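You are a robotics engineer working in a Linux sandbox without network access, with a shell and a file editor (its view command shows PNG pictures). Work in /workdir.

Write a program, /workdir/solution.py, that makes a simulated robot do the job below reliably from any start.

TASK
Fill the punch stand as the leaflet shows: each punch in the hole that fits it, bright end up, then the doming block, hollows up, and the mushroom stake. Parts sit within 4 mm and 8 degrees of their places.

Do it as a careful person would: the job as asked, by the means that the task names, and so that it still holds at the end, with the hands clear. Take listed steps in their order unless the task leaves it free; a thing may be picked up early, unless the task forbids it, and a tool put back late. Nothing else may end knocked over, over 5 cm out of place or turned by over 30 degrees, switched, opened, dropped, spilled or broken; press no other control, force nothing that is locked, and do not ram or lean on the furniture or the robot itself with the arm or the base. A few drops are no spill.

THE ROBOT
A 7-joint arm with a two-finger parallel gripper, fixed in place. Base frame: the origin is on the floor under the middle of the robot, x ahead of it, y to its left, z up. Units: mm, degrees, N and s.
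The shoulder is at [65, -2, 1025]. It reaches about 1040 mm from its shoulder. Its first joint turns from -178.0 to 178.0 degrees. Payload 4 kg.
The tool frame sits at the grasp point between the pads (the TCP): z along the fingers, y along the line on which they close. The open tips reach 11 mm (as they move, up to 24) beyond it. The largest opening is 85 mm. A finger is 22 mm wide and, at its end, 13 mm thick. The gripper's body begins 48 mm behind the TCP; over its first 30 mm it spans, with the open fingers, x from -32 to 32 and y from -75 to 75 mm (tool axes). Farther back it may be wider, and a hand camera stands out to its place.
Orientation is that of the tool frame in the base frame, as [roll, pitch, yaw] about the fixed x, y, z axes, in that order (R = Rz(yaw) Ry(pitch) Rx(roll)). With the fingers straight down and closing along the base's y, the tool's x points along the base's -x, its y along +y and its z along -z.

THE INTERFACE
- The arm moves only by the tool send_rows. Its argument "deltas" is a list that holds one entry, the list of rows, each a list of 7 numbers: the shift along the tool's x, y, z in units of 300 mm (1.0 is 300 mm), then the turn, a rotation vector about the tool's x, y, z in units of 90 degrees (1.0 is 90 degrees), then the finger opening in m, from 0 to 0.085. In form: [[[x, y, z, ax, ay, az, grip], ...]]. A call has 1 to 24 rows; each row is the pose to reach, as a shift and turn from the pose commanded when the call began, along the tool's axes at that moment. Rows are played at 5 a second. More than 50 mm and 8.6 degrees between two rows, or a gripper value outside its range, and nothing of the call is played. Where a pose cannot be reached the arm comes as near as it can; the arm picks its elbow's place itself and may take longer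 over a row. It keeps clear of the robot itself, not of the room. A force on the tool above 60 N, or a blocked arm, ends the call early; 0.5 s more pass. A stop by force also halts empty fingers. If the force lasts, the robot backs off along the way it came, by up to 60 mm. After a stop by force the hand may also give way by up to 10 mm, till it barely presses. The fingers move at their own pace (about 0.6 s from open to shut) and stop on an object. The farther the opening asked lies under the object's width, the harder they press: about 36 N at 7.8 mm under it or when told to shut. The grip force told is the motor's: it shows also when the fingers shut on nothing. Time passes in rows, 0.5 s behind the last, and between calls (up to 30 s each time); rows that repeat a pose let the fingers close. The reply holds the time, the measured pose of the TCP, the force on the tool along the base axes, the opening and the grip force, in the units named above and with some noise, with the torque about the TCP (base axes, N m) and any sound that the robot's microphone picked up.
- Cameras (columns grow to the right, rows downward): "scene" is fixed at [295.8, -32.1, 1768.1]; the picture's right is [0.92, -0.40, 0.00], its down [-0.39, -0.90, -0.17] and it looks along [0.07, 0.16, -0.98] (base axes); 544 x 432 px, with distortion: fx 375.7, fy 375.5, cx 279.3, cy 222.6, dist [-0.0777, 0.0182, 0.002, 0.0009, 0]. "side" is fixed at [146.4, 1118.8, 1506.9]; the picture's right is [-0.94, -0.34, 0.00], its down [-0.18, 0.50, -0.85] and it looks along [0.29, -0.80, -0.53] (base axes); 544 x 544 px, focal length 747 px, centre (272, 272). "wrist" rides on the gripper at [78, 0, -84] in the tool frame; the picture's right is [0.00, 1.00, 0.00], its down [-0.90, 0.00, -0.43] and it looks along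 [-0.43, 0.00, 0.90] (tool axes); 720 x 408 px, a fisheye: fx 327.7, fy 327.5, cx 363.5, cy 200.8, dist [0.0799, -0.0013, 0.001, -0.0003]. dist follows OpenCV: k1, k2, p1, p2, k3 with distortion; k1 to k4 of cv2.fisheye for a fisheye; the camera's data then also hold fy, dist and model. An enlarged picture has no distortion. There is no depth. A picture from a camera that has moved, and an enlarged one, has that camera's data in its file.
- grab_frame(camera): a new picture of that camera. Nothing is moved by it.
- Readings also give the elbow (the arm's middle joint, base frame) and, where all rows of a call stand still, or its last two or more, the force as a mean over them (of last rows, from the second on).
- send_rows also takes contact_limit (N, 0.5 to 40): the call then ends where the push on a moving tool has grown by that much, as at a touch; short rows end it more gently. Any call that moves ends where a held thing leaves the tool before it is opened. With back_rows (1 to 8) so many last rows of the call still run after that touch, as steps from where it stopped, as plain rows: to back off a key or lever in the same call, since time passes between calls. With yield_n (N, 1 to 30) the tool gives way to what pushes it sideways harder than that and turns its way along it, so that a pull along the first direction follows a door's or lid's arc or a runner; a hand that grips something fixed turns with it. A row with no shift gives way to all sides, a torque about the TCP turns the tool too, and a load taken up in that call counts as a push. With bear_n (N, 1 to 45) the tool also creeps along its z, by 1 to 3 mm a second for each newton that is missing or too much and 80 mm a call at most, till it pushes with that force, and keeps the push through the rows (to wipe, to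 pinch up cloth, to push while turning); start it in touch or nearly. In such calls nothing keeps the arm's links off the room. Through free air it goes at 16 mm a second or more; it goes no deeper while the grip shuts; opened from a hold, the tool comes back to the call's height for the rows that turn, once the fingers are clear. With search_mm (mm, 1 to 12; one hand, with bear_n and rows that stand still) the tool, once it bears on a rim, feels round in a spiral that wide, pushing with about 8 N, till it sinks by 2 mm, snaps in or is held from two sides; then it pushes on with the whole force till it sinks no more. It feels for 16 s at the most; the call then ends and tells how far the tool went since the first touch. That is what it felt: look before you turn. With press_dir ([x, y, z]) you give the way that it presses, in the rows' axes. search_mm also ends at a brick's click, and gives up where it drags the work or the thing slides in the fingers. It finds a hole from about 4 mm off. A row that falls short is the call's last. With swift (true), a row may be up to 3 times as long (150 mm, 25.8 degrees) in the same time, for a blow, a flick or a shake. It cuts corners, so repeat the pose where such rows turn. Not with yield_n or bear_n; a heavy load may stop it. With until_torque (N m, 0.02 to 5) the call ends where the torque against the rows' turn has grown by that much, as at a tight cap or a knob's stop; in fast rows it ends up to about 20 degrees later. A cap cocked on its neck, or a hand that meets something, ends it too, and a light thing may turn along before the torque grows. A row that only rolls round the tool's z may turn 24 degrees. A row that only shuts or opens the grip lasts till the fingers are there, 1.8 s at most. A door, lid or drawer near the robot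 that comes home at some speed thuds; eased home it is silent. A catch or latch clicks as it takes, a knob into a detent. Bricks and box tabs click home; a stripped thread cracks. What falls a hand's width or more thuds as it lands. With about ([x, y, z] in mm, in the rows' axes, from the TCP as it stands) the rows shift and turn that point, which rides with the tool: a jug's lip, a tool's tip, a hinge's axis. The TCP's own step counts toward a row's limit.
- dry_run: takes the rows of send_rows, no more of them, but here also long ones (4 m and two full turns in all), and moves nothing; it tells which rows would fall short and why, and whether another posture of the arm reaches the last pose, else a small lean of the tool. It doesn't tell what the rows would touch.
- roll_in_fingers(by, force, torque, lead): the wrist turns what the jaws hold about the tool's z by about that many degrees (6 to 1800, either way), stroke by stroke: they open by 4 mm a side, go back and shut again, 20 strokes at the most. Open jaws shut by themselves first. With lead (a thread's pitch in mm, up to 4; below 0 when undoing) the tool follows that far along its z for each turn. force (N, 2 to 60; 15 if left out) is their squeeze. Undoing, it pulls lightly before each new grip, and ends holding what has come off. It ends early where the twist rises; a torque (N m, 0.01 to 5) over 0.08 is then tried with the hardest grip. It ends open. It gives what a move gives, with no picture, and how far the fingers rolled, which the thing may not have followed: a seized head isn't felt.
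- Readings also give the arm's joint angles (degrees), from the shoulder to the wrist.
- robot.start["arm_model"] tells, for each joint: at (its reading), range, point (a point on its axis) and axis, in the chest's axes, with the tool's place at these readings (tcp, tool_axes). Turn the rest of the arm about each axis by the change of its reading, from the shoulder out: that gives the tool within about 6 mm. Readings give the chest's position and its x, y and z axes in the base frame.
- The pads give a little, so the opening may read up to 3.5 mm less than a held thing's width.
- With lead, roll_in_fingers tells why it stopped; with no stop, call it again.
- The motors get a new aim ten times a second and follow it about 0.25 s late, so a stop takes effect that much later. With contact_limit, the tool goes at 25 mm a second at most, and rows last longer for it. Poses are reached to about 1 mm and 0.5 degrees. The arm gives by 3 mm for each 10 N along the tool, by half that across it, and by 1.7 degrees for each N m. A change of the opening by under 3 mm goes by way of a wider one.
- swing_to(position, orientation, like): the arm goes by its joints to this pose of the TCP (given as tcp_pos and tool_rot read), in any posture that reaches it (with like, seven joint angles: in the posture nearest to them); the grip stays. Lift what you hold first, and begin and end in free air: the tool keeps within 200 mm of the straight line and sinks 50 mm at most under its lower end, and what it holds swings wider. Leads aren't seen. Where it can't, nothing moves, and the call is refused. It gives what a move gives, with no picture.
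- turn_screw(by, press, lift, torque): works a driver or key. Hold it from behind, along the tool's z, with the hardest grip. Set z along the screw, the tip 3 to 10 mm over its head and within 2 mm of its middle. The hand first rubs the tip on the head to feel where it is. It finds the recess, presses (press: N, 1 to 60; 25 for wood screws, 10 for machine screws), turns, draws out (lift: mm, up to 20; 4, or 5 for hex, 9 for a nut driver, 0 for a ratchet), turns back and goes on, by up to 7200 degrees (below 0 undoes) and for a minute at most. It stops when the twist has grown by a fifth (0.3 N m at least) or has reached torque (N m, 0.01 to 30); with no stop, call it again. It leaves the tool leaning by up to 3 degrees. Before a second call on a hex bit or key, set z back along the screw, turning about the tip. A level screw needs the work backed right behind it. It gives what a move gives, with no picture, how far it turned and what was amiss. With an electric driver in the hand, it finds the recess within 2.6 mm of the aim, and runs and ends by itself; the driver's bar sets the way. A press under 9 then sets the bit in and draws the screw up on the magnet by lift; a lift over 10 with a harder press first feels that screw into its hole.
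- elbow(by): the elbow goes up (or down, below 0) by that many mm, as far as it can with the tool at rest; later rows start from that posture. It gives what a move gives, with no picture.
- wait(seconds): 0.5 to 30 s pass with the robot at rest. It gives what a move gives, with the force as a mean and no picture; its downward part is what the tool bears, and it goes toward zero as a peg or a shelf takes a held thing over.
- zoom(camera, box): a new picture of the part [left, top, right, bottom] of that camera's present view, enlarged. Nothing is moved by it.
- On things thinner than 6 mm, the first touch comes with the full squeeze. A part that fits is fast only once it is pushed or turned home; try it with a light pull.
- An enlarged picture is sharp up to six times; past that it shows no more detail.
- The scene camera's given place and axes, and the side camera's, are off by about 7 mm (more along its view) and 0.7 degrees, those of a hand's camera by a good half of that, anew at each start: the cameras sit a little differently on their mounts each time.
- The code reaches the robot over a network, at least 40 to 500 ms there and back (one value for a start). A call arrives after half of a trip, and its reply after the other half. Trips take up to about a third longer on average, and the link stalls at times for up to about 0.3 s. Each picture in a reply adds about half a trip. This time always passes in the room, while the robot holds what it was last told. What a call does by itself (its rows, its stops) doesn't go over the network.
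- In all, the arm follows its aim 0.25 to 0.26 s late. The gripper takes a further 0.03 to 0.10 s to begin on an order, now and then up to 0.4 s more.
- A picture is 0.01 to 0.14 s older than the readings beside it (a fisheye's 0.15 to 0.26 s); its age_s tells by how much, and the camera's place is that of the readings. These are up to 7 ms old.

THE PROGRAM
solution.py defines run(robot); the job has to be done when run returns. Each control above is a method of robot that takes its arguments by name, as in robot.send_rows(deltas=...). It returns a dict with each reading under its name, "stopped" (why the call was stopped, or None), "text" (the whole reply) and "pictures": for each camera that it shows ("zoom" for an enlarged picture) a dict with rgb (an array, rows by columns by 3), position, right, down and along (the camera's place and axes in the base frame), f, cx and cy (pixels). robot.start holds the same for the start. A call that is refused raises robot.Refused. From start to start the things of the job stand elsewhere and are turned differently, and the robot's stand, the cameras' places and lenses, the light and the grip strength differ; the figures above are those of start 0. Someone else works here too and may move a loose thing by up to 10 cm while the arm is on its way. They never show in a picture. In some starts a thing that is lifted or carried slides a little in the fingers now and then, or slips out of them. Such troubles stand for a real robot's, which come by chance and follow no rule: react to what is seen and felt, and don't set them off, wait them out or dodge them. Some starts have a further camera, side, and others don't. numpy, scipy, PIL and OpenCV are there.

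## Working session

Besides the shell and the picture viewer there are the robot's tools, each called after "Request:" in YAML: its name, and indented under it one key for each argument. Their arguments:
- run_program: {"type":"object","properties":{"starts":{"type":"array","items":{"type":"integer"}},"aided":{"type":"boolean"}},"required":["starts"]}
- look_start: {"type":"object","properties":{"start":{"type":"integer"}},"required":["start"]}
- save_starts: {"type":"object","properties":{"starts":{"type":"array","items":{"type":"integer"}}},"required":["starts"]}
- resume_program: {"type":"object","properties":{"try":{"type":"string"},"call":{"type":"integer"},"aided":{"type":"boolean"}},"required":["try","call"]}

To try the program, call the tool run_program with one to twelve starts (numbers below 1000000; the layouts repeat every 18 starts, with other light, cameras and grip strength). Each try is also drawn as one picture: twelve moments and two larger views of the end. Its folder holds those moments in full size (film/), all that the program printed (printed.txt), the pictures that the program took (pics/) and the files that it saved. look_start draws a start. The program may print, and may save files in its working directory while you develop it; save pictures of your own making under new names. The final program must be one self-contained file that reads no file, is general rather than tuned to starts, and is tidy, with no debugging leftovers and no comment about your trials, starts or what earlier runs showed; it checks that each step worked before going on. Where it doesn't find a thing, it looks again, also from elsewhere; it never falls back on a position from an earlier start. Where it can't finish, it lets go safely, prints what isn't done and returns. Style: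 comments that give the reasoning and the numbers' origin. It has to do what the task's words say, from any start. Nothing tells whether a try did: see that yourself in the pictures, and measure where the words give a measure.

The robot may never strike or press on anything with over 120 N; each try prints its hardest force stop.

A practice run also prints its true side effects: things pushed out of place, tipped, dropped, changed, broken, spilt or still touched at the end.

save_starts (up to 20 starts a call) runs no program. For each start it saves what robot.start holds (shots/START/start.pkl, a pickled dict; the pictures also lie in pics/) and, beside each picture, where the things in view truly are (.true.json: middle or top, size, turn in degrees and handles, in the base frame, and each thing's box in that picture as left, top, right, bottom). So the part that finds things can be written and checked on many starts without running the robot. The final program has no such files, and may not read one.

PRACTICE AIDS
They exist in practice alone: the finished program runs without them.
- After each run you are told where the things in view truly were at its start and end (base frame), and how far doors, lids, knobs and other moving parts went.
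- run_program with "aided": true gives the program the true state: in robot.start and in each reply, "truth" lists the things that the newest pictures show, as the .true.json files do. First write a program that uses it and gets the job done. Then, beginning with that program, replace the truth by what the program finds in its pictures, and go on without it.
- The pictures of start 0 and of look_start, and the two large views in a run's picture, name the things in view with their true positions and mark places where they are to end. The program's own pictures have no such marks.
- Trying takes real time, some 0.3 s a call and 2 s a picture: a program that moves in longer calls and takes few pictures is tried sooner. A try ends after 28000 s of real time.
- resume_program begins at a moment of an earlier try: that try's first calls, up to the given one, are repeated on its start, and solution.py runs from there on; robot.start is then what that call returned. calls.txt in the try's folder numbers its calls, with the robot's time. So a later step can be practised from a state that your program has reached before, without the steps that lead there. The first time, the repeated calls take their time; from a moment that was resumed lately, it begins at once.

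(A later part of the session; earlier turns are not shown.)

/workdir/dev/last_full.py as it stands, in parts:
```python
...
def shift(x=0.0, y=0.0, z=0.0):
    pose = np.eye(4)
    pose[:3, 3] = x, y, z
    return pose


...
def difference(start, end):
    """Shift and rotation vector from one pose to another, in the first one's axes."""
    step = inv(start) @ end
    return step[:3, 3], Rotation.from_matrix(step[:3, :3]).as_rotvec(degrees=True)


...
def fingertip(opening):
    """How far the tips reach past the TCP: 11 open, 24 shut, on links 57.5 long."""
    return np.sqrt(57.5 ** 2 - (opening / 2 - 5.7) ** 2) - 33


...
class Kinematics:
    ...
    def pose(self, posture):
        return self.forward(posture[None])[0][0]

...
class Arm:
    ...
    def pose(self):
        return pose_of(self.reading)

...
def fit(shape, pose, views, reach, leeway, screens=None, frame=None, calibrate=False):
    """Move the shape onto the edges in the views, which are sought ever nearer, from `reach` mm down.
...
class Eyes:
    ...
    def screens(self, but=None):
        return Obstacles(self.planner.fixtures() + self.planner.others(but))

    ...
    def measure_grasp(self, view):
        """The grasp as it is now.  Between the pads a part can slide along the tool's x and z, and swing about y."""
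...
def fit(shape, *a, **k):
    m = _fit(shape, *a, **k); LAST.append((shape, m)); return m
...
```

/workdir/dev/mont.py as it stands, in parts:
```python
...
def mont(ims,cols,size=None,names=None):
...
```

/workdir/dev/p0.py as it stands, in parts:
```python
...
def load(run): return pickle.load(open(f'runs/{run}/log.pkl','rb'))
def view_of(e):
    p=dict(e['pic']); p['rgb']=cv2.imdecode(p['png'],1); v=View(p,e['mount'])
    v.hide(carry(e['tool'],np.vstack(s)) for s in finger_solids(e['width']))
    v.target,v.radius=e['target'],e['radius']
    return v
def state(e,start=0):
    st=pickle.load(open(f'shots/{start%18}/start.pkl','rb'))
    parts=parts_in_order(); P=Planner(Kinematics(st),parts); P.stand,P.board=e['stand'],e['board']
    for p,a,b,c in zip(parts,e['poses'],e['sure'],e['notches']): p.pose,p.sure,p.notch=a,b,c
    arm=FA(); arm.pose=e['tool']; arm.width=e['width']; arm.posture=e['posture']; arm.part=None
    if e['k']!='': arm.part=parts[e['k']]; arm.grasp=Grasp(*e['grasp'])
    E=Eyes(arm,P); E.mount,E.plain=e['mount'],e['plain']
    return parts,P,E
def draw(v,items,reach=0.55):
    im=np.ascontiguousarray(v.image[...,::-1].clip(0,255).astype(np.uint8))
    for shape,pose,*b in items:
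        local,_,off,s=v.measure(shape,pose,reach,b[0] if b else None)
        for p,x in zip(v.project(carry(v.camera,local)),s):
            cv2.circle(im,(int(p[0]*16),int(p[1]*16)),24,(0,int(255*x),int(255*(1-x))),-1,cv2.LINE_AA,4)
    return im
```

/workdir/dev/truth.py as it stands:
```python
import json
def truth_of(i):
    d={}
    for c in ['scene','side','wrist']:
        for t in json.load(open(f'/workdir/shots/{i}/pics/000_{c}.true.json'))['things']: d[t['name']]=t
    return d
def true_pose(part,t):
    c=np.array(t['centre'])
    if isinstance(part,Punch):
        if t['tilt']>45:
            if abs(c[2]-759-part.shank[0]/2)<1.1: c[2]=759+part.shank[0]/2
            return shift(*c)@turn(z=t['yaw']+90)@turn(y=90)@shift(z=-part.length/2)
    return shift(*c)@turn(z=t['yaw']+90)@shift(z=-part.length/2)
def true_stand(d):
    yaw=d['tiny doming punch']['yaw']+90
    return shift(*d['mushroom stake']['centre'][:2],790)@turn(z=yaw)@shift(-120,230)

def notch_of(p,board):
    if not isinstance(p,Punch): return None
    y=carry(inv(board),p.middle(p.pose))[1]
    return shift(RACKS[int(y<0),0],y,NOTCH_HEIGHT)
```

View /workdir/v/a.png

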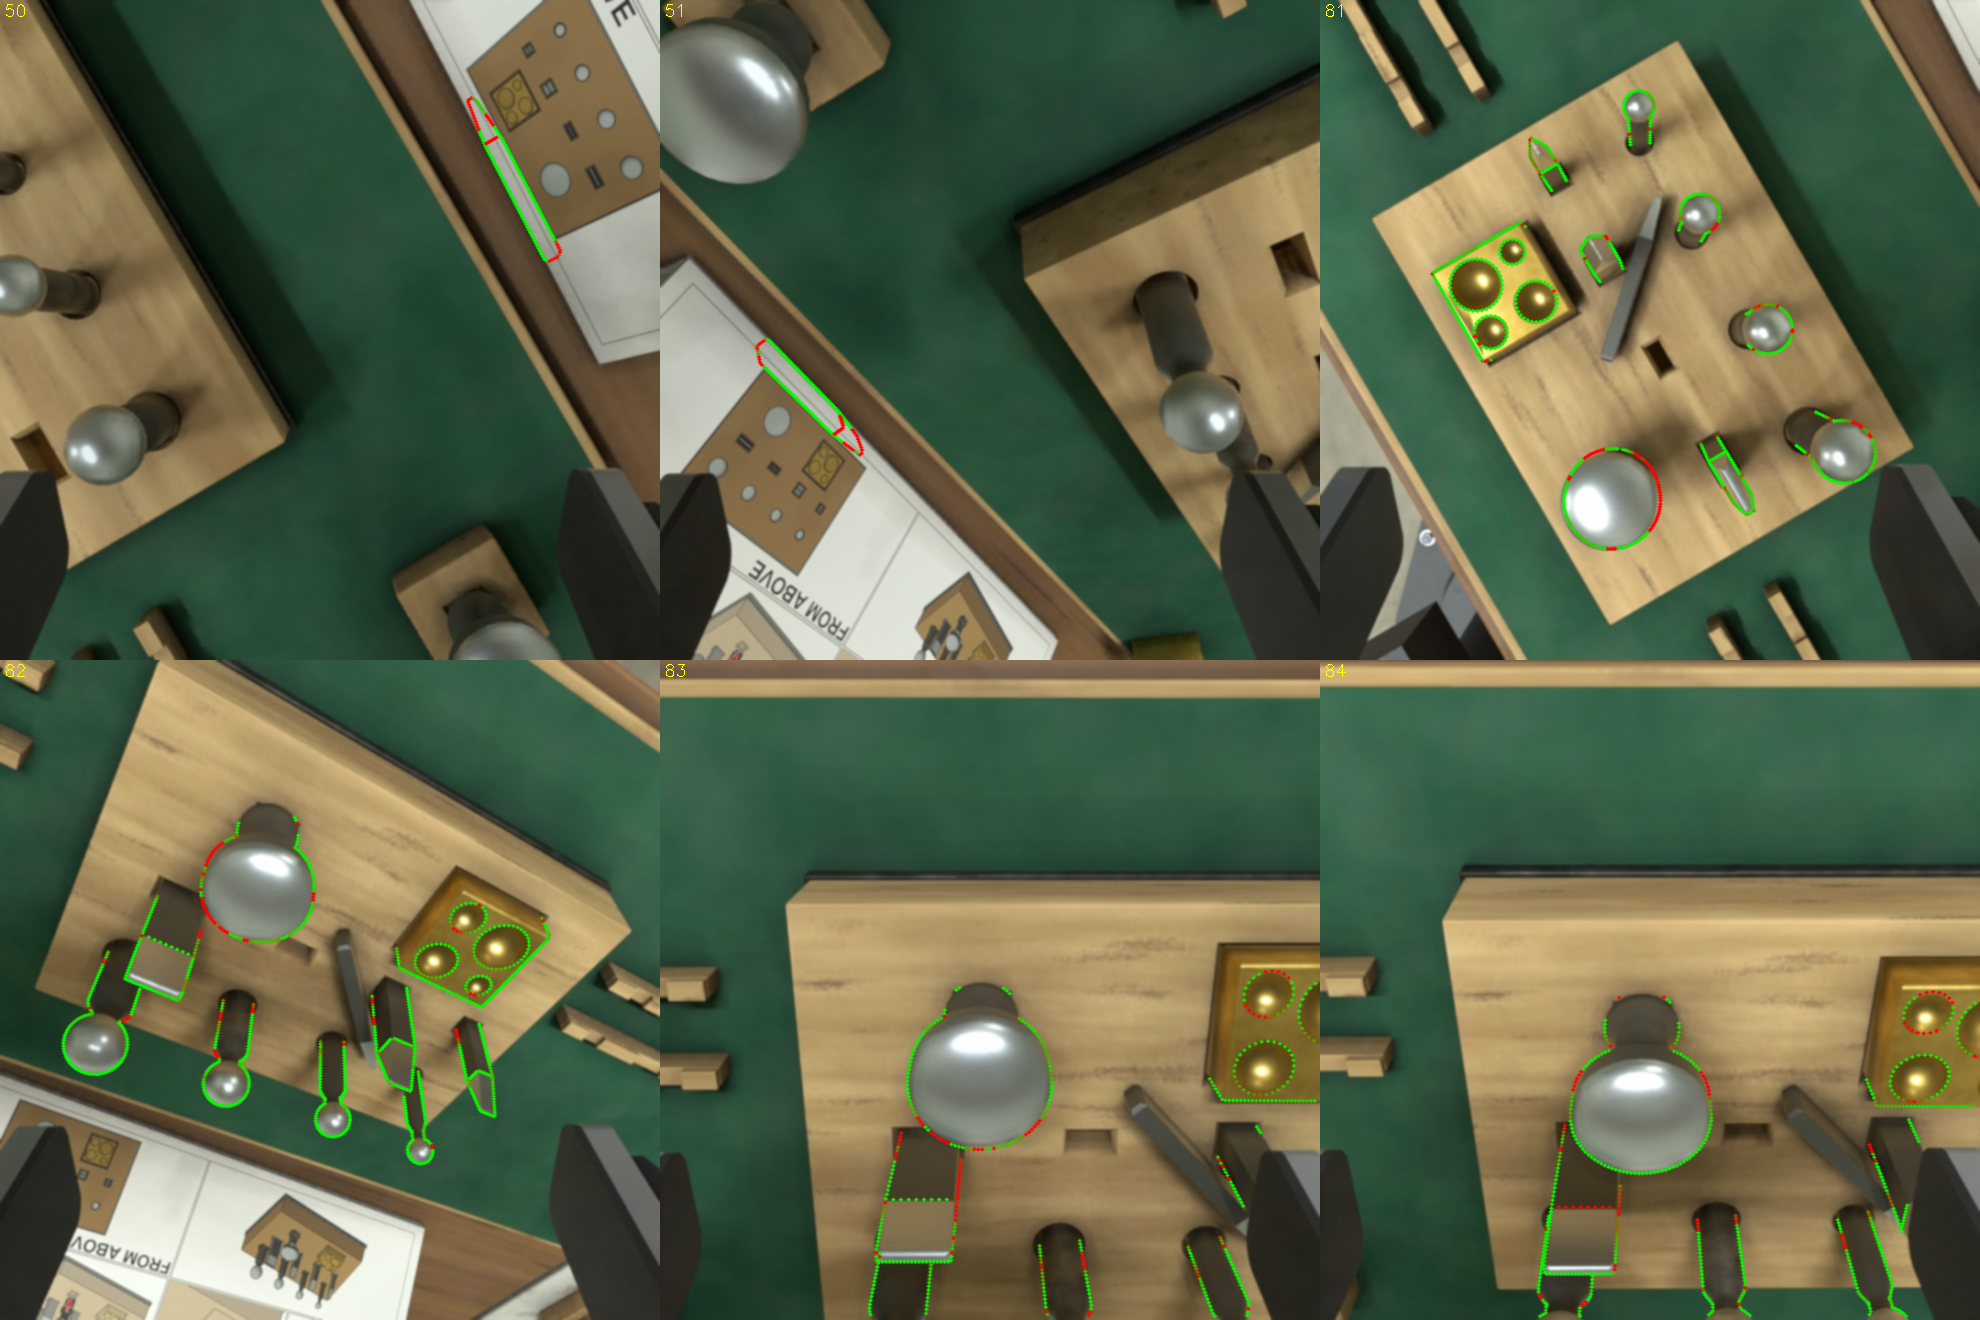

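```bash
cd /workdir && grep -n -B3 -A3 -i "slip\|sound" runs/008_start18/printed.txt | cut -c1-250 | head -50; grep -n -i "slip\|left the\|sound\|thud" runs/00[67]*/printed.txt | cut -c1-260 | head -20; cut -c1-220 runs/008_start18/printed.txt | sed -n 60,98p
```

```text
60- 523.2 PLAN wide liner seat (0, 24, True, False) tip [-6.  34.5] cost 2.8 short 0.0 [  58.   74.  -10.   64.   70.   89. -143.] [  2.  26. -33. 128.  74.  26.  83.] 1 s
61- 543.6   confirm #35 ok 0.93 79 [-0.3  0.7  0.2] [-0.  -0.2  0.3] err [0.5 0.3 0.2] tilt 90 yaw 45.0
62- 552.5   lifted w 13.0 of 13 [-0.1  0.  -0.2] [0. 0. 0.]
63: 554.8   ! Slip swing_to it slipped out of the fingers since 552.5 [582.0, 310.9, 920.9] [  58.   62.   -2.   70.   69.   89. -143.] [  57.   62.   -3.   70.   70.   90. -143.] [581.9893468951964, 310.4524791022184, 920.3872537765927]
64:wide liner: it slipped out of the fingers
65- 572.1 recognise #36 [592.9 302.3 769.5] 12 fits 2 s
66-          wide liner [(116, 0.83, 83), (95, 0.78, 81)] at [601.2 307.7 751.3] board [ 99.9 205.4   6.8] axis [-0.7  0.7 -0. ] sure True err [ 0.2 -0.3  0.3] tilt 90 yaw 42.0
67- 572.1 PLAN wide liner seat (0, 24, True, False) tip [-6.  34.5] cost 2.8 short 0.0 [  56.   78.  -15.   54.   72.   95. -138.] [  2.  26. -33. 128.  74.  26.  83.] 1 s
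runs/006_start0/printed.txt:8:SETBACK it slipped out of the fingers
runs/006_start0/printed.txt:29:SETBACK it slipped out of the fingers
runs/006_start0/printed.txt:30:    setback 193.8 [437.1, -224.8, 878.1] [-175.8, 32.2, -178.1] F [-0.5, -0.9, -0.3] [0.05, -0.01, -0.02] w 0.0 29.2 the held thing left the tool; the commanded pose is now the measured one [-40.  21.   6. 132. -87.  22. -53.]
runs/006_start0/printed.txt:42:stopped: the held thing left the tool; the commanded pose is now the measured one
runs/006_start0/printed.txt:51:SETBACK it slipped out of the fingers
runs/006_start0/printed.txt:52:    setback 228.0 [459.9, 427.3, 881.9] [-177.8, 24.4, 1.7] F [0.2, 0.0, 0.0] [-0.01, -0.02, 0.0] w 0.0 29.3 the held thing left the tool; the commanded pose is now the measured one [ 33.  62. -17.  41.  -3.  95. -42.]
runs/006_start0/printed.txt:64:stopped: the held thing left the tool; the commanded pose is now the measured one
runs/006_start0/printed.txt:157:SETBACK it slipped out of the fingers
runs/006_start0/printed.txt:158:    setback 524.1 [577.4, 316.6, 893.0] [176.7, 1.3, -87.1] F [0.2, 0.3, 0.2] [0.0, -0.02, -0.02] w 0.1 25.9 the held thing left the tool; the commanded pose is now the measured one [  34.   49.    9.   59.  -10.   75. -112.]
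runs/006_start0/printed.txt:170:heard: thud
runs/006_start0/printed.txt:171:stopped: the held thing left the tool; the commanded pose is now the measured one
runs/006_start8/printed.txt:6:SETBACK it slipped out of the fingers
runs/006_start8/printed.txt:7:    setback 141.6 [599.9, 283.7, 808.1] [-179.9, 0.0, 0.1] F [0.3, 0.1, 0.0] [0.03, 0.03, -0.04] w 0.1 26.3 stopped in row 5: the held thing left the tool; the commanded pose is now the measured one [ 19.  55. -19.  66.  17.  61. 
runs/006_start8/printed.txt:20:stopped in row 5: the held thing left the tool; the commanded pose is now the measured one
runs/006_start8/printed.txt:41:SETBACK it slipped out of the fingers
runs/007_start0/printed.txt:134:   SETBACK it slipped out of the fingers 407.5 [448.0, 286.3, 809.9] stopped in row 2: the held thing left the tool; the commanded pose is now the measured one
 523.2 PLAN wide liner seat (0, 24, True, False) tip [-6.  34.5] cost 2.8 short 0.0 [  58.   74.  -10.   64.   70.   89. -143.] [  2.  26. -33. 128.  74.  26.  83.] 1 s
 543.6   confirm #35 ok 0.93 79 [-0.3  0.7  0.2] [-0.  -0.2  0.3] err [0.5 0.3 0.2] tilt 90 yaw 45.0
 552.5   lifted w 13.0 of 13 [-0.1  0.  -0.2] [0. 0. 0.]
 554.8   ! Slip swing_to it slipped out of the fingers since 552.5 [582.0, 310.9, 920.9] [  58.   62.   -2.   70.   69.   89. -143.] [  57.   62.   -3.   70.   70.   90. -143.] [581.9893468951964, 310.4524791022184, 920.
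wide liner: it slipped out of the fingers
 572.1 recognise #36 [592.9 302.3 769.5] 12 fits 2 s
          wide liner [(116, 0.83, 83), (95, 0.78, 81)] at [601.2 307.7 751.3] board [ 99.9 205.4   6.8] axis [-0.7  0.7 -0. ] sure True err [ 0.2 -0.3  0.3] tilt 90 yaw 42.0
 572.1 PLAN wide liner seat (0, 24, True, False) tip [-6.  34.5] cost 2.8 short 0.0 [  56.   78.  -15.   54.   72.   95. -138.] [  2.  26. -33. 128.  74.  26.  83.] 1 s
 586.5   confirm #38 ok 0.93 79 [-0.4  0.4  0.1] [ 0.1 -0.2 -0. ] err [ 0.2 -0.3  0.3] tilt 90 yaw 42.0
 595.4   lifted w 13.1 of 13 [ 0.5  0.  -0. ] [0.  0.1 0. ]
 618.6   grasp #39 1 q0 0.90 best 0.90 [-0.3 -0.2 -1.3] [-0.  -0.   0.3] w 13.1 err [-0.3 -0.1  1. ] t -> err [-0.   0.2 -0.3] tilt 0 yaw -90.0
 618.6   stand ok 0.73 127 [-0.1  0.1 -0. ]
 624.2   stop send_rows stopped in row 15: the force on the tool changed by as much as was asked; the commanded pose now lies on the r [460.9, 141.8, 821.5] F [0.1, -0.3, 0.3] 
 624.2   lowered True short 0.0 left [0.9 0.1 0.1] F [0.1, -0.3, 0.3]
 630.7   confirm #40 ok 0.87 52 [0.4 0.1 0.1] [-0.1  0.2  0.1] err [-0.9 -0.2 -0.5] tilt 0 yaw -90.0
 630.7 PLAN slim planisher REST (0, 90, False, 30) tip [13. 41.] cost 0.0 short 0.0 [-15.  31.  11. 109.  -5.  39.  27.] [ 48.  50.   0.  77.  -0.  53. 132.] 4 s
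 646.9   confirm #41 ok 0.99 88 [ 1.2 -0.4 -0.3] [ 0.1 -0.1  0.6] err [-0.4 -0.2 -0.3] tilt 90 yaw -90.0
 655.8   lifted w 16.1 of 16 [-0.   0.  -0.2] [0.  0.1 0. ]
 672.0   grasp #42 1 q0 0.87 best 0.87 [-0.3 -0.3 -0.9] [-0.1 -0.4 -0.2] w 16.1 err [ 0.3 -0.4  0.8] t -> err [-0.1 -0.  -0.1] tilt 90 yaw 90.0
 676.5   stop send_rows stopped in row 10: the force on the tool changed by as much as was asked; the commanded pose now lies on the r [444.9, 426.8, 778.9] F [0.6, -0.5, 1.5] 
 676.5   lowered True short 0.0 left [-0.1 -0.2  4.5] F [0.6, -0.5, 1.5]
 691.5 recognise #43 [443.2 427.3 769.5] 1 fits 0 s
          slim planish [(134, 0.88, 121)] at [443.7 427.2 764.3] board [-57.2 325.4  19.8] axis [-1. -0.  0.] sure True err [ 0.7  0.2 -0.7] tilt 90 yaw 90.0
 691.5 PLAN slim planisher seat (0, 26, True, False) tip [-3.9 26.8] cost 3.8 short 8.0 [ 78.  61. -10. 102. -93. -73.  32.] [ -22.   33.  -55.  133.  -87.  -36. -107.] 1 s
 709.0   confirm #45 ok 0.91 74 [-0.5  0.8  0.5] [-0.2 -0.4  0.5] err [ 0.7  0.2 -0.7] tilt 90 yaw 90.0
 721.7   lifted w 16.1 of 16 [ 0.5  0.  -0.7] [0.  0.1 0. ]
 738.0   grasp #46 1 q0 0.90 best 0.90 [-0.8 -0.2  0.2] [ 0.1 -0.   0. ] w 16.1 err [0.7 0.3 0.2] tilt -> err [-0.1  0.6  0.1] tilt 0 yaw -89.0
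 738.0   stand ok 0.72 128 [-0.2  0.5 -0. ]
 743.1   lowered True short 6.0 left [ 0.3 -0.5  6. ] F [1.0, 0.1, 0.2]
 749.4   confirm #47 ok 0.87 49 [ 0.5 -0.4 -0.2] [ 0.  -0.1  0.1] err [-1.   0.5  0. ] tilt 0 yaw -91.0
 749.4 PLAN broad planisher seat (0, 26, True, False) tip [ 0.1 36.8] cost 1.5 short 0.0 [ 72.  57. -13. 126. -79. -73.  -0.] [-29.  26. -45. 134. -88. -21. -95.] 1 s
 763.2   confirm #48 ok 0.86 75 [-0.5  0.3  1. ] [-0.  -0.2 -0.2] err [-0.3 -0.3  0.3] tilt 90 yaw -90.0
 773.3   lifted w 22.0 of 22 [ 0.7  0.  -0.2] [0.  0.2 0. ]
 786.4   grasp #49 84 q0 0.71 best 0.73 [-0.6 -0.1 -0.3] [ 0.1  0.6 -0.2] w 22.0 err [ 0.5 -0.3  0.4] t -> err [ 0.2 -0.1 -0. ] tilt 179 yaw 90.0
 786.4   stand ok 0.81 90 [-0.1  0.5 -0. ]
 793.6   stop send_rows stopped in row 16: the force on the tool changed by as much as was asked; the commanded pose now lies on the r [467.5, 26.7, 822.7] F [0.0, 1.0, 1.7] 
 793.6   lowered True short 0.0 left [ 1.4 -0.1  0.2] F [0.0, 1.0, 1.7]
 799.9   confirm #50 NO 0.67 33 [ 1.6 -0.   0.4] [0.3 0.8 0.4] err [-4.  -0.2 -0.4] tilt 174 yaw 90.0
 819.9 recognise #51 [477.   26.8 769.5] 14 fits 2 s
```

```bash
cd /workdir && cat > dev/p6.py <<'E'
exec(open('dev/p0.py').read())
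ims=[];names=[]
for run,idx in (('008_start22',(40,57,43,33)),):
  L=load(run)
  for i in idx:
    e=L[i]; parts,P,E=state(e); part=E.arm.part; v=view_of(e); sc=E.screens(part)
    pads=E.arm.pose@shift(z=fingertip(E.arm.width)-9)
    m0=fit(part,part.pose,[v],4,(3,0.5,3,0.7,5,1.5),sc,pads)
    g=E.measure_grasp(v); pose=E.arm.pose@inv(g.pose)
    print(i,m0.score,m0.quality,difference(part.pose,m0.pose),difference(part.pose,pose))
    ims+=[draw(v,[(part,m0.pose,sc)])[100:620,100:620],draw(v,[(part,pose,sc)])[100:620,100:620]]; names+=[f'{i} first',f'{i} best']
cv2.imwrite('v/a.png',mont(ims,4,480,names))
E
export OMP_NUM_THREADS=1 OPENBLAS_NUM_THREADS=1; python3 dev/p6.py
```

```text
40 21.220098 0.7658638 (array([-6.6,  0.8, -1. ]), array([ 1. ,  4. , -0.3])) (array([-0.2, -0.2, -2.2]), array([ 0.2,  0.3, -0.1]))
57 8.21152 0.52633107 (array([ 0.5, -0.1, -0.4]), array([-0. ,  1.3, -0.1])) (array([-0.,  0.,  0.]), array([-0., -0., -0.]))
43 36.324306 0.89759314 (array([-0.1, -0.4, -1.4]), array([-0.3, -0.1,  0.1])) (array([-0.1, -0.4, -1.4]), array([-0.3, -0.1,  0.1]))
33 51.740044 0.79800034 (array([-2.1,  0.1,  0. ]), array([-0.1,  1.3, -0. ])) (array([ 0. ,  0.2, -0.2]), array([-0. ,  0.5, -0. ]))
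```

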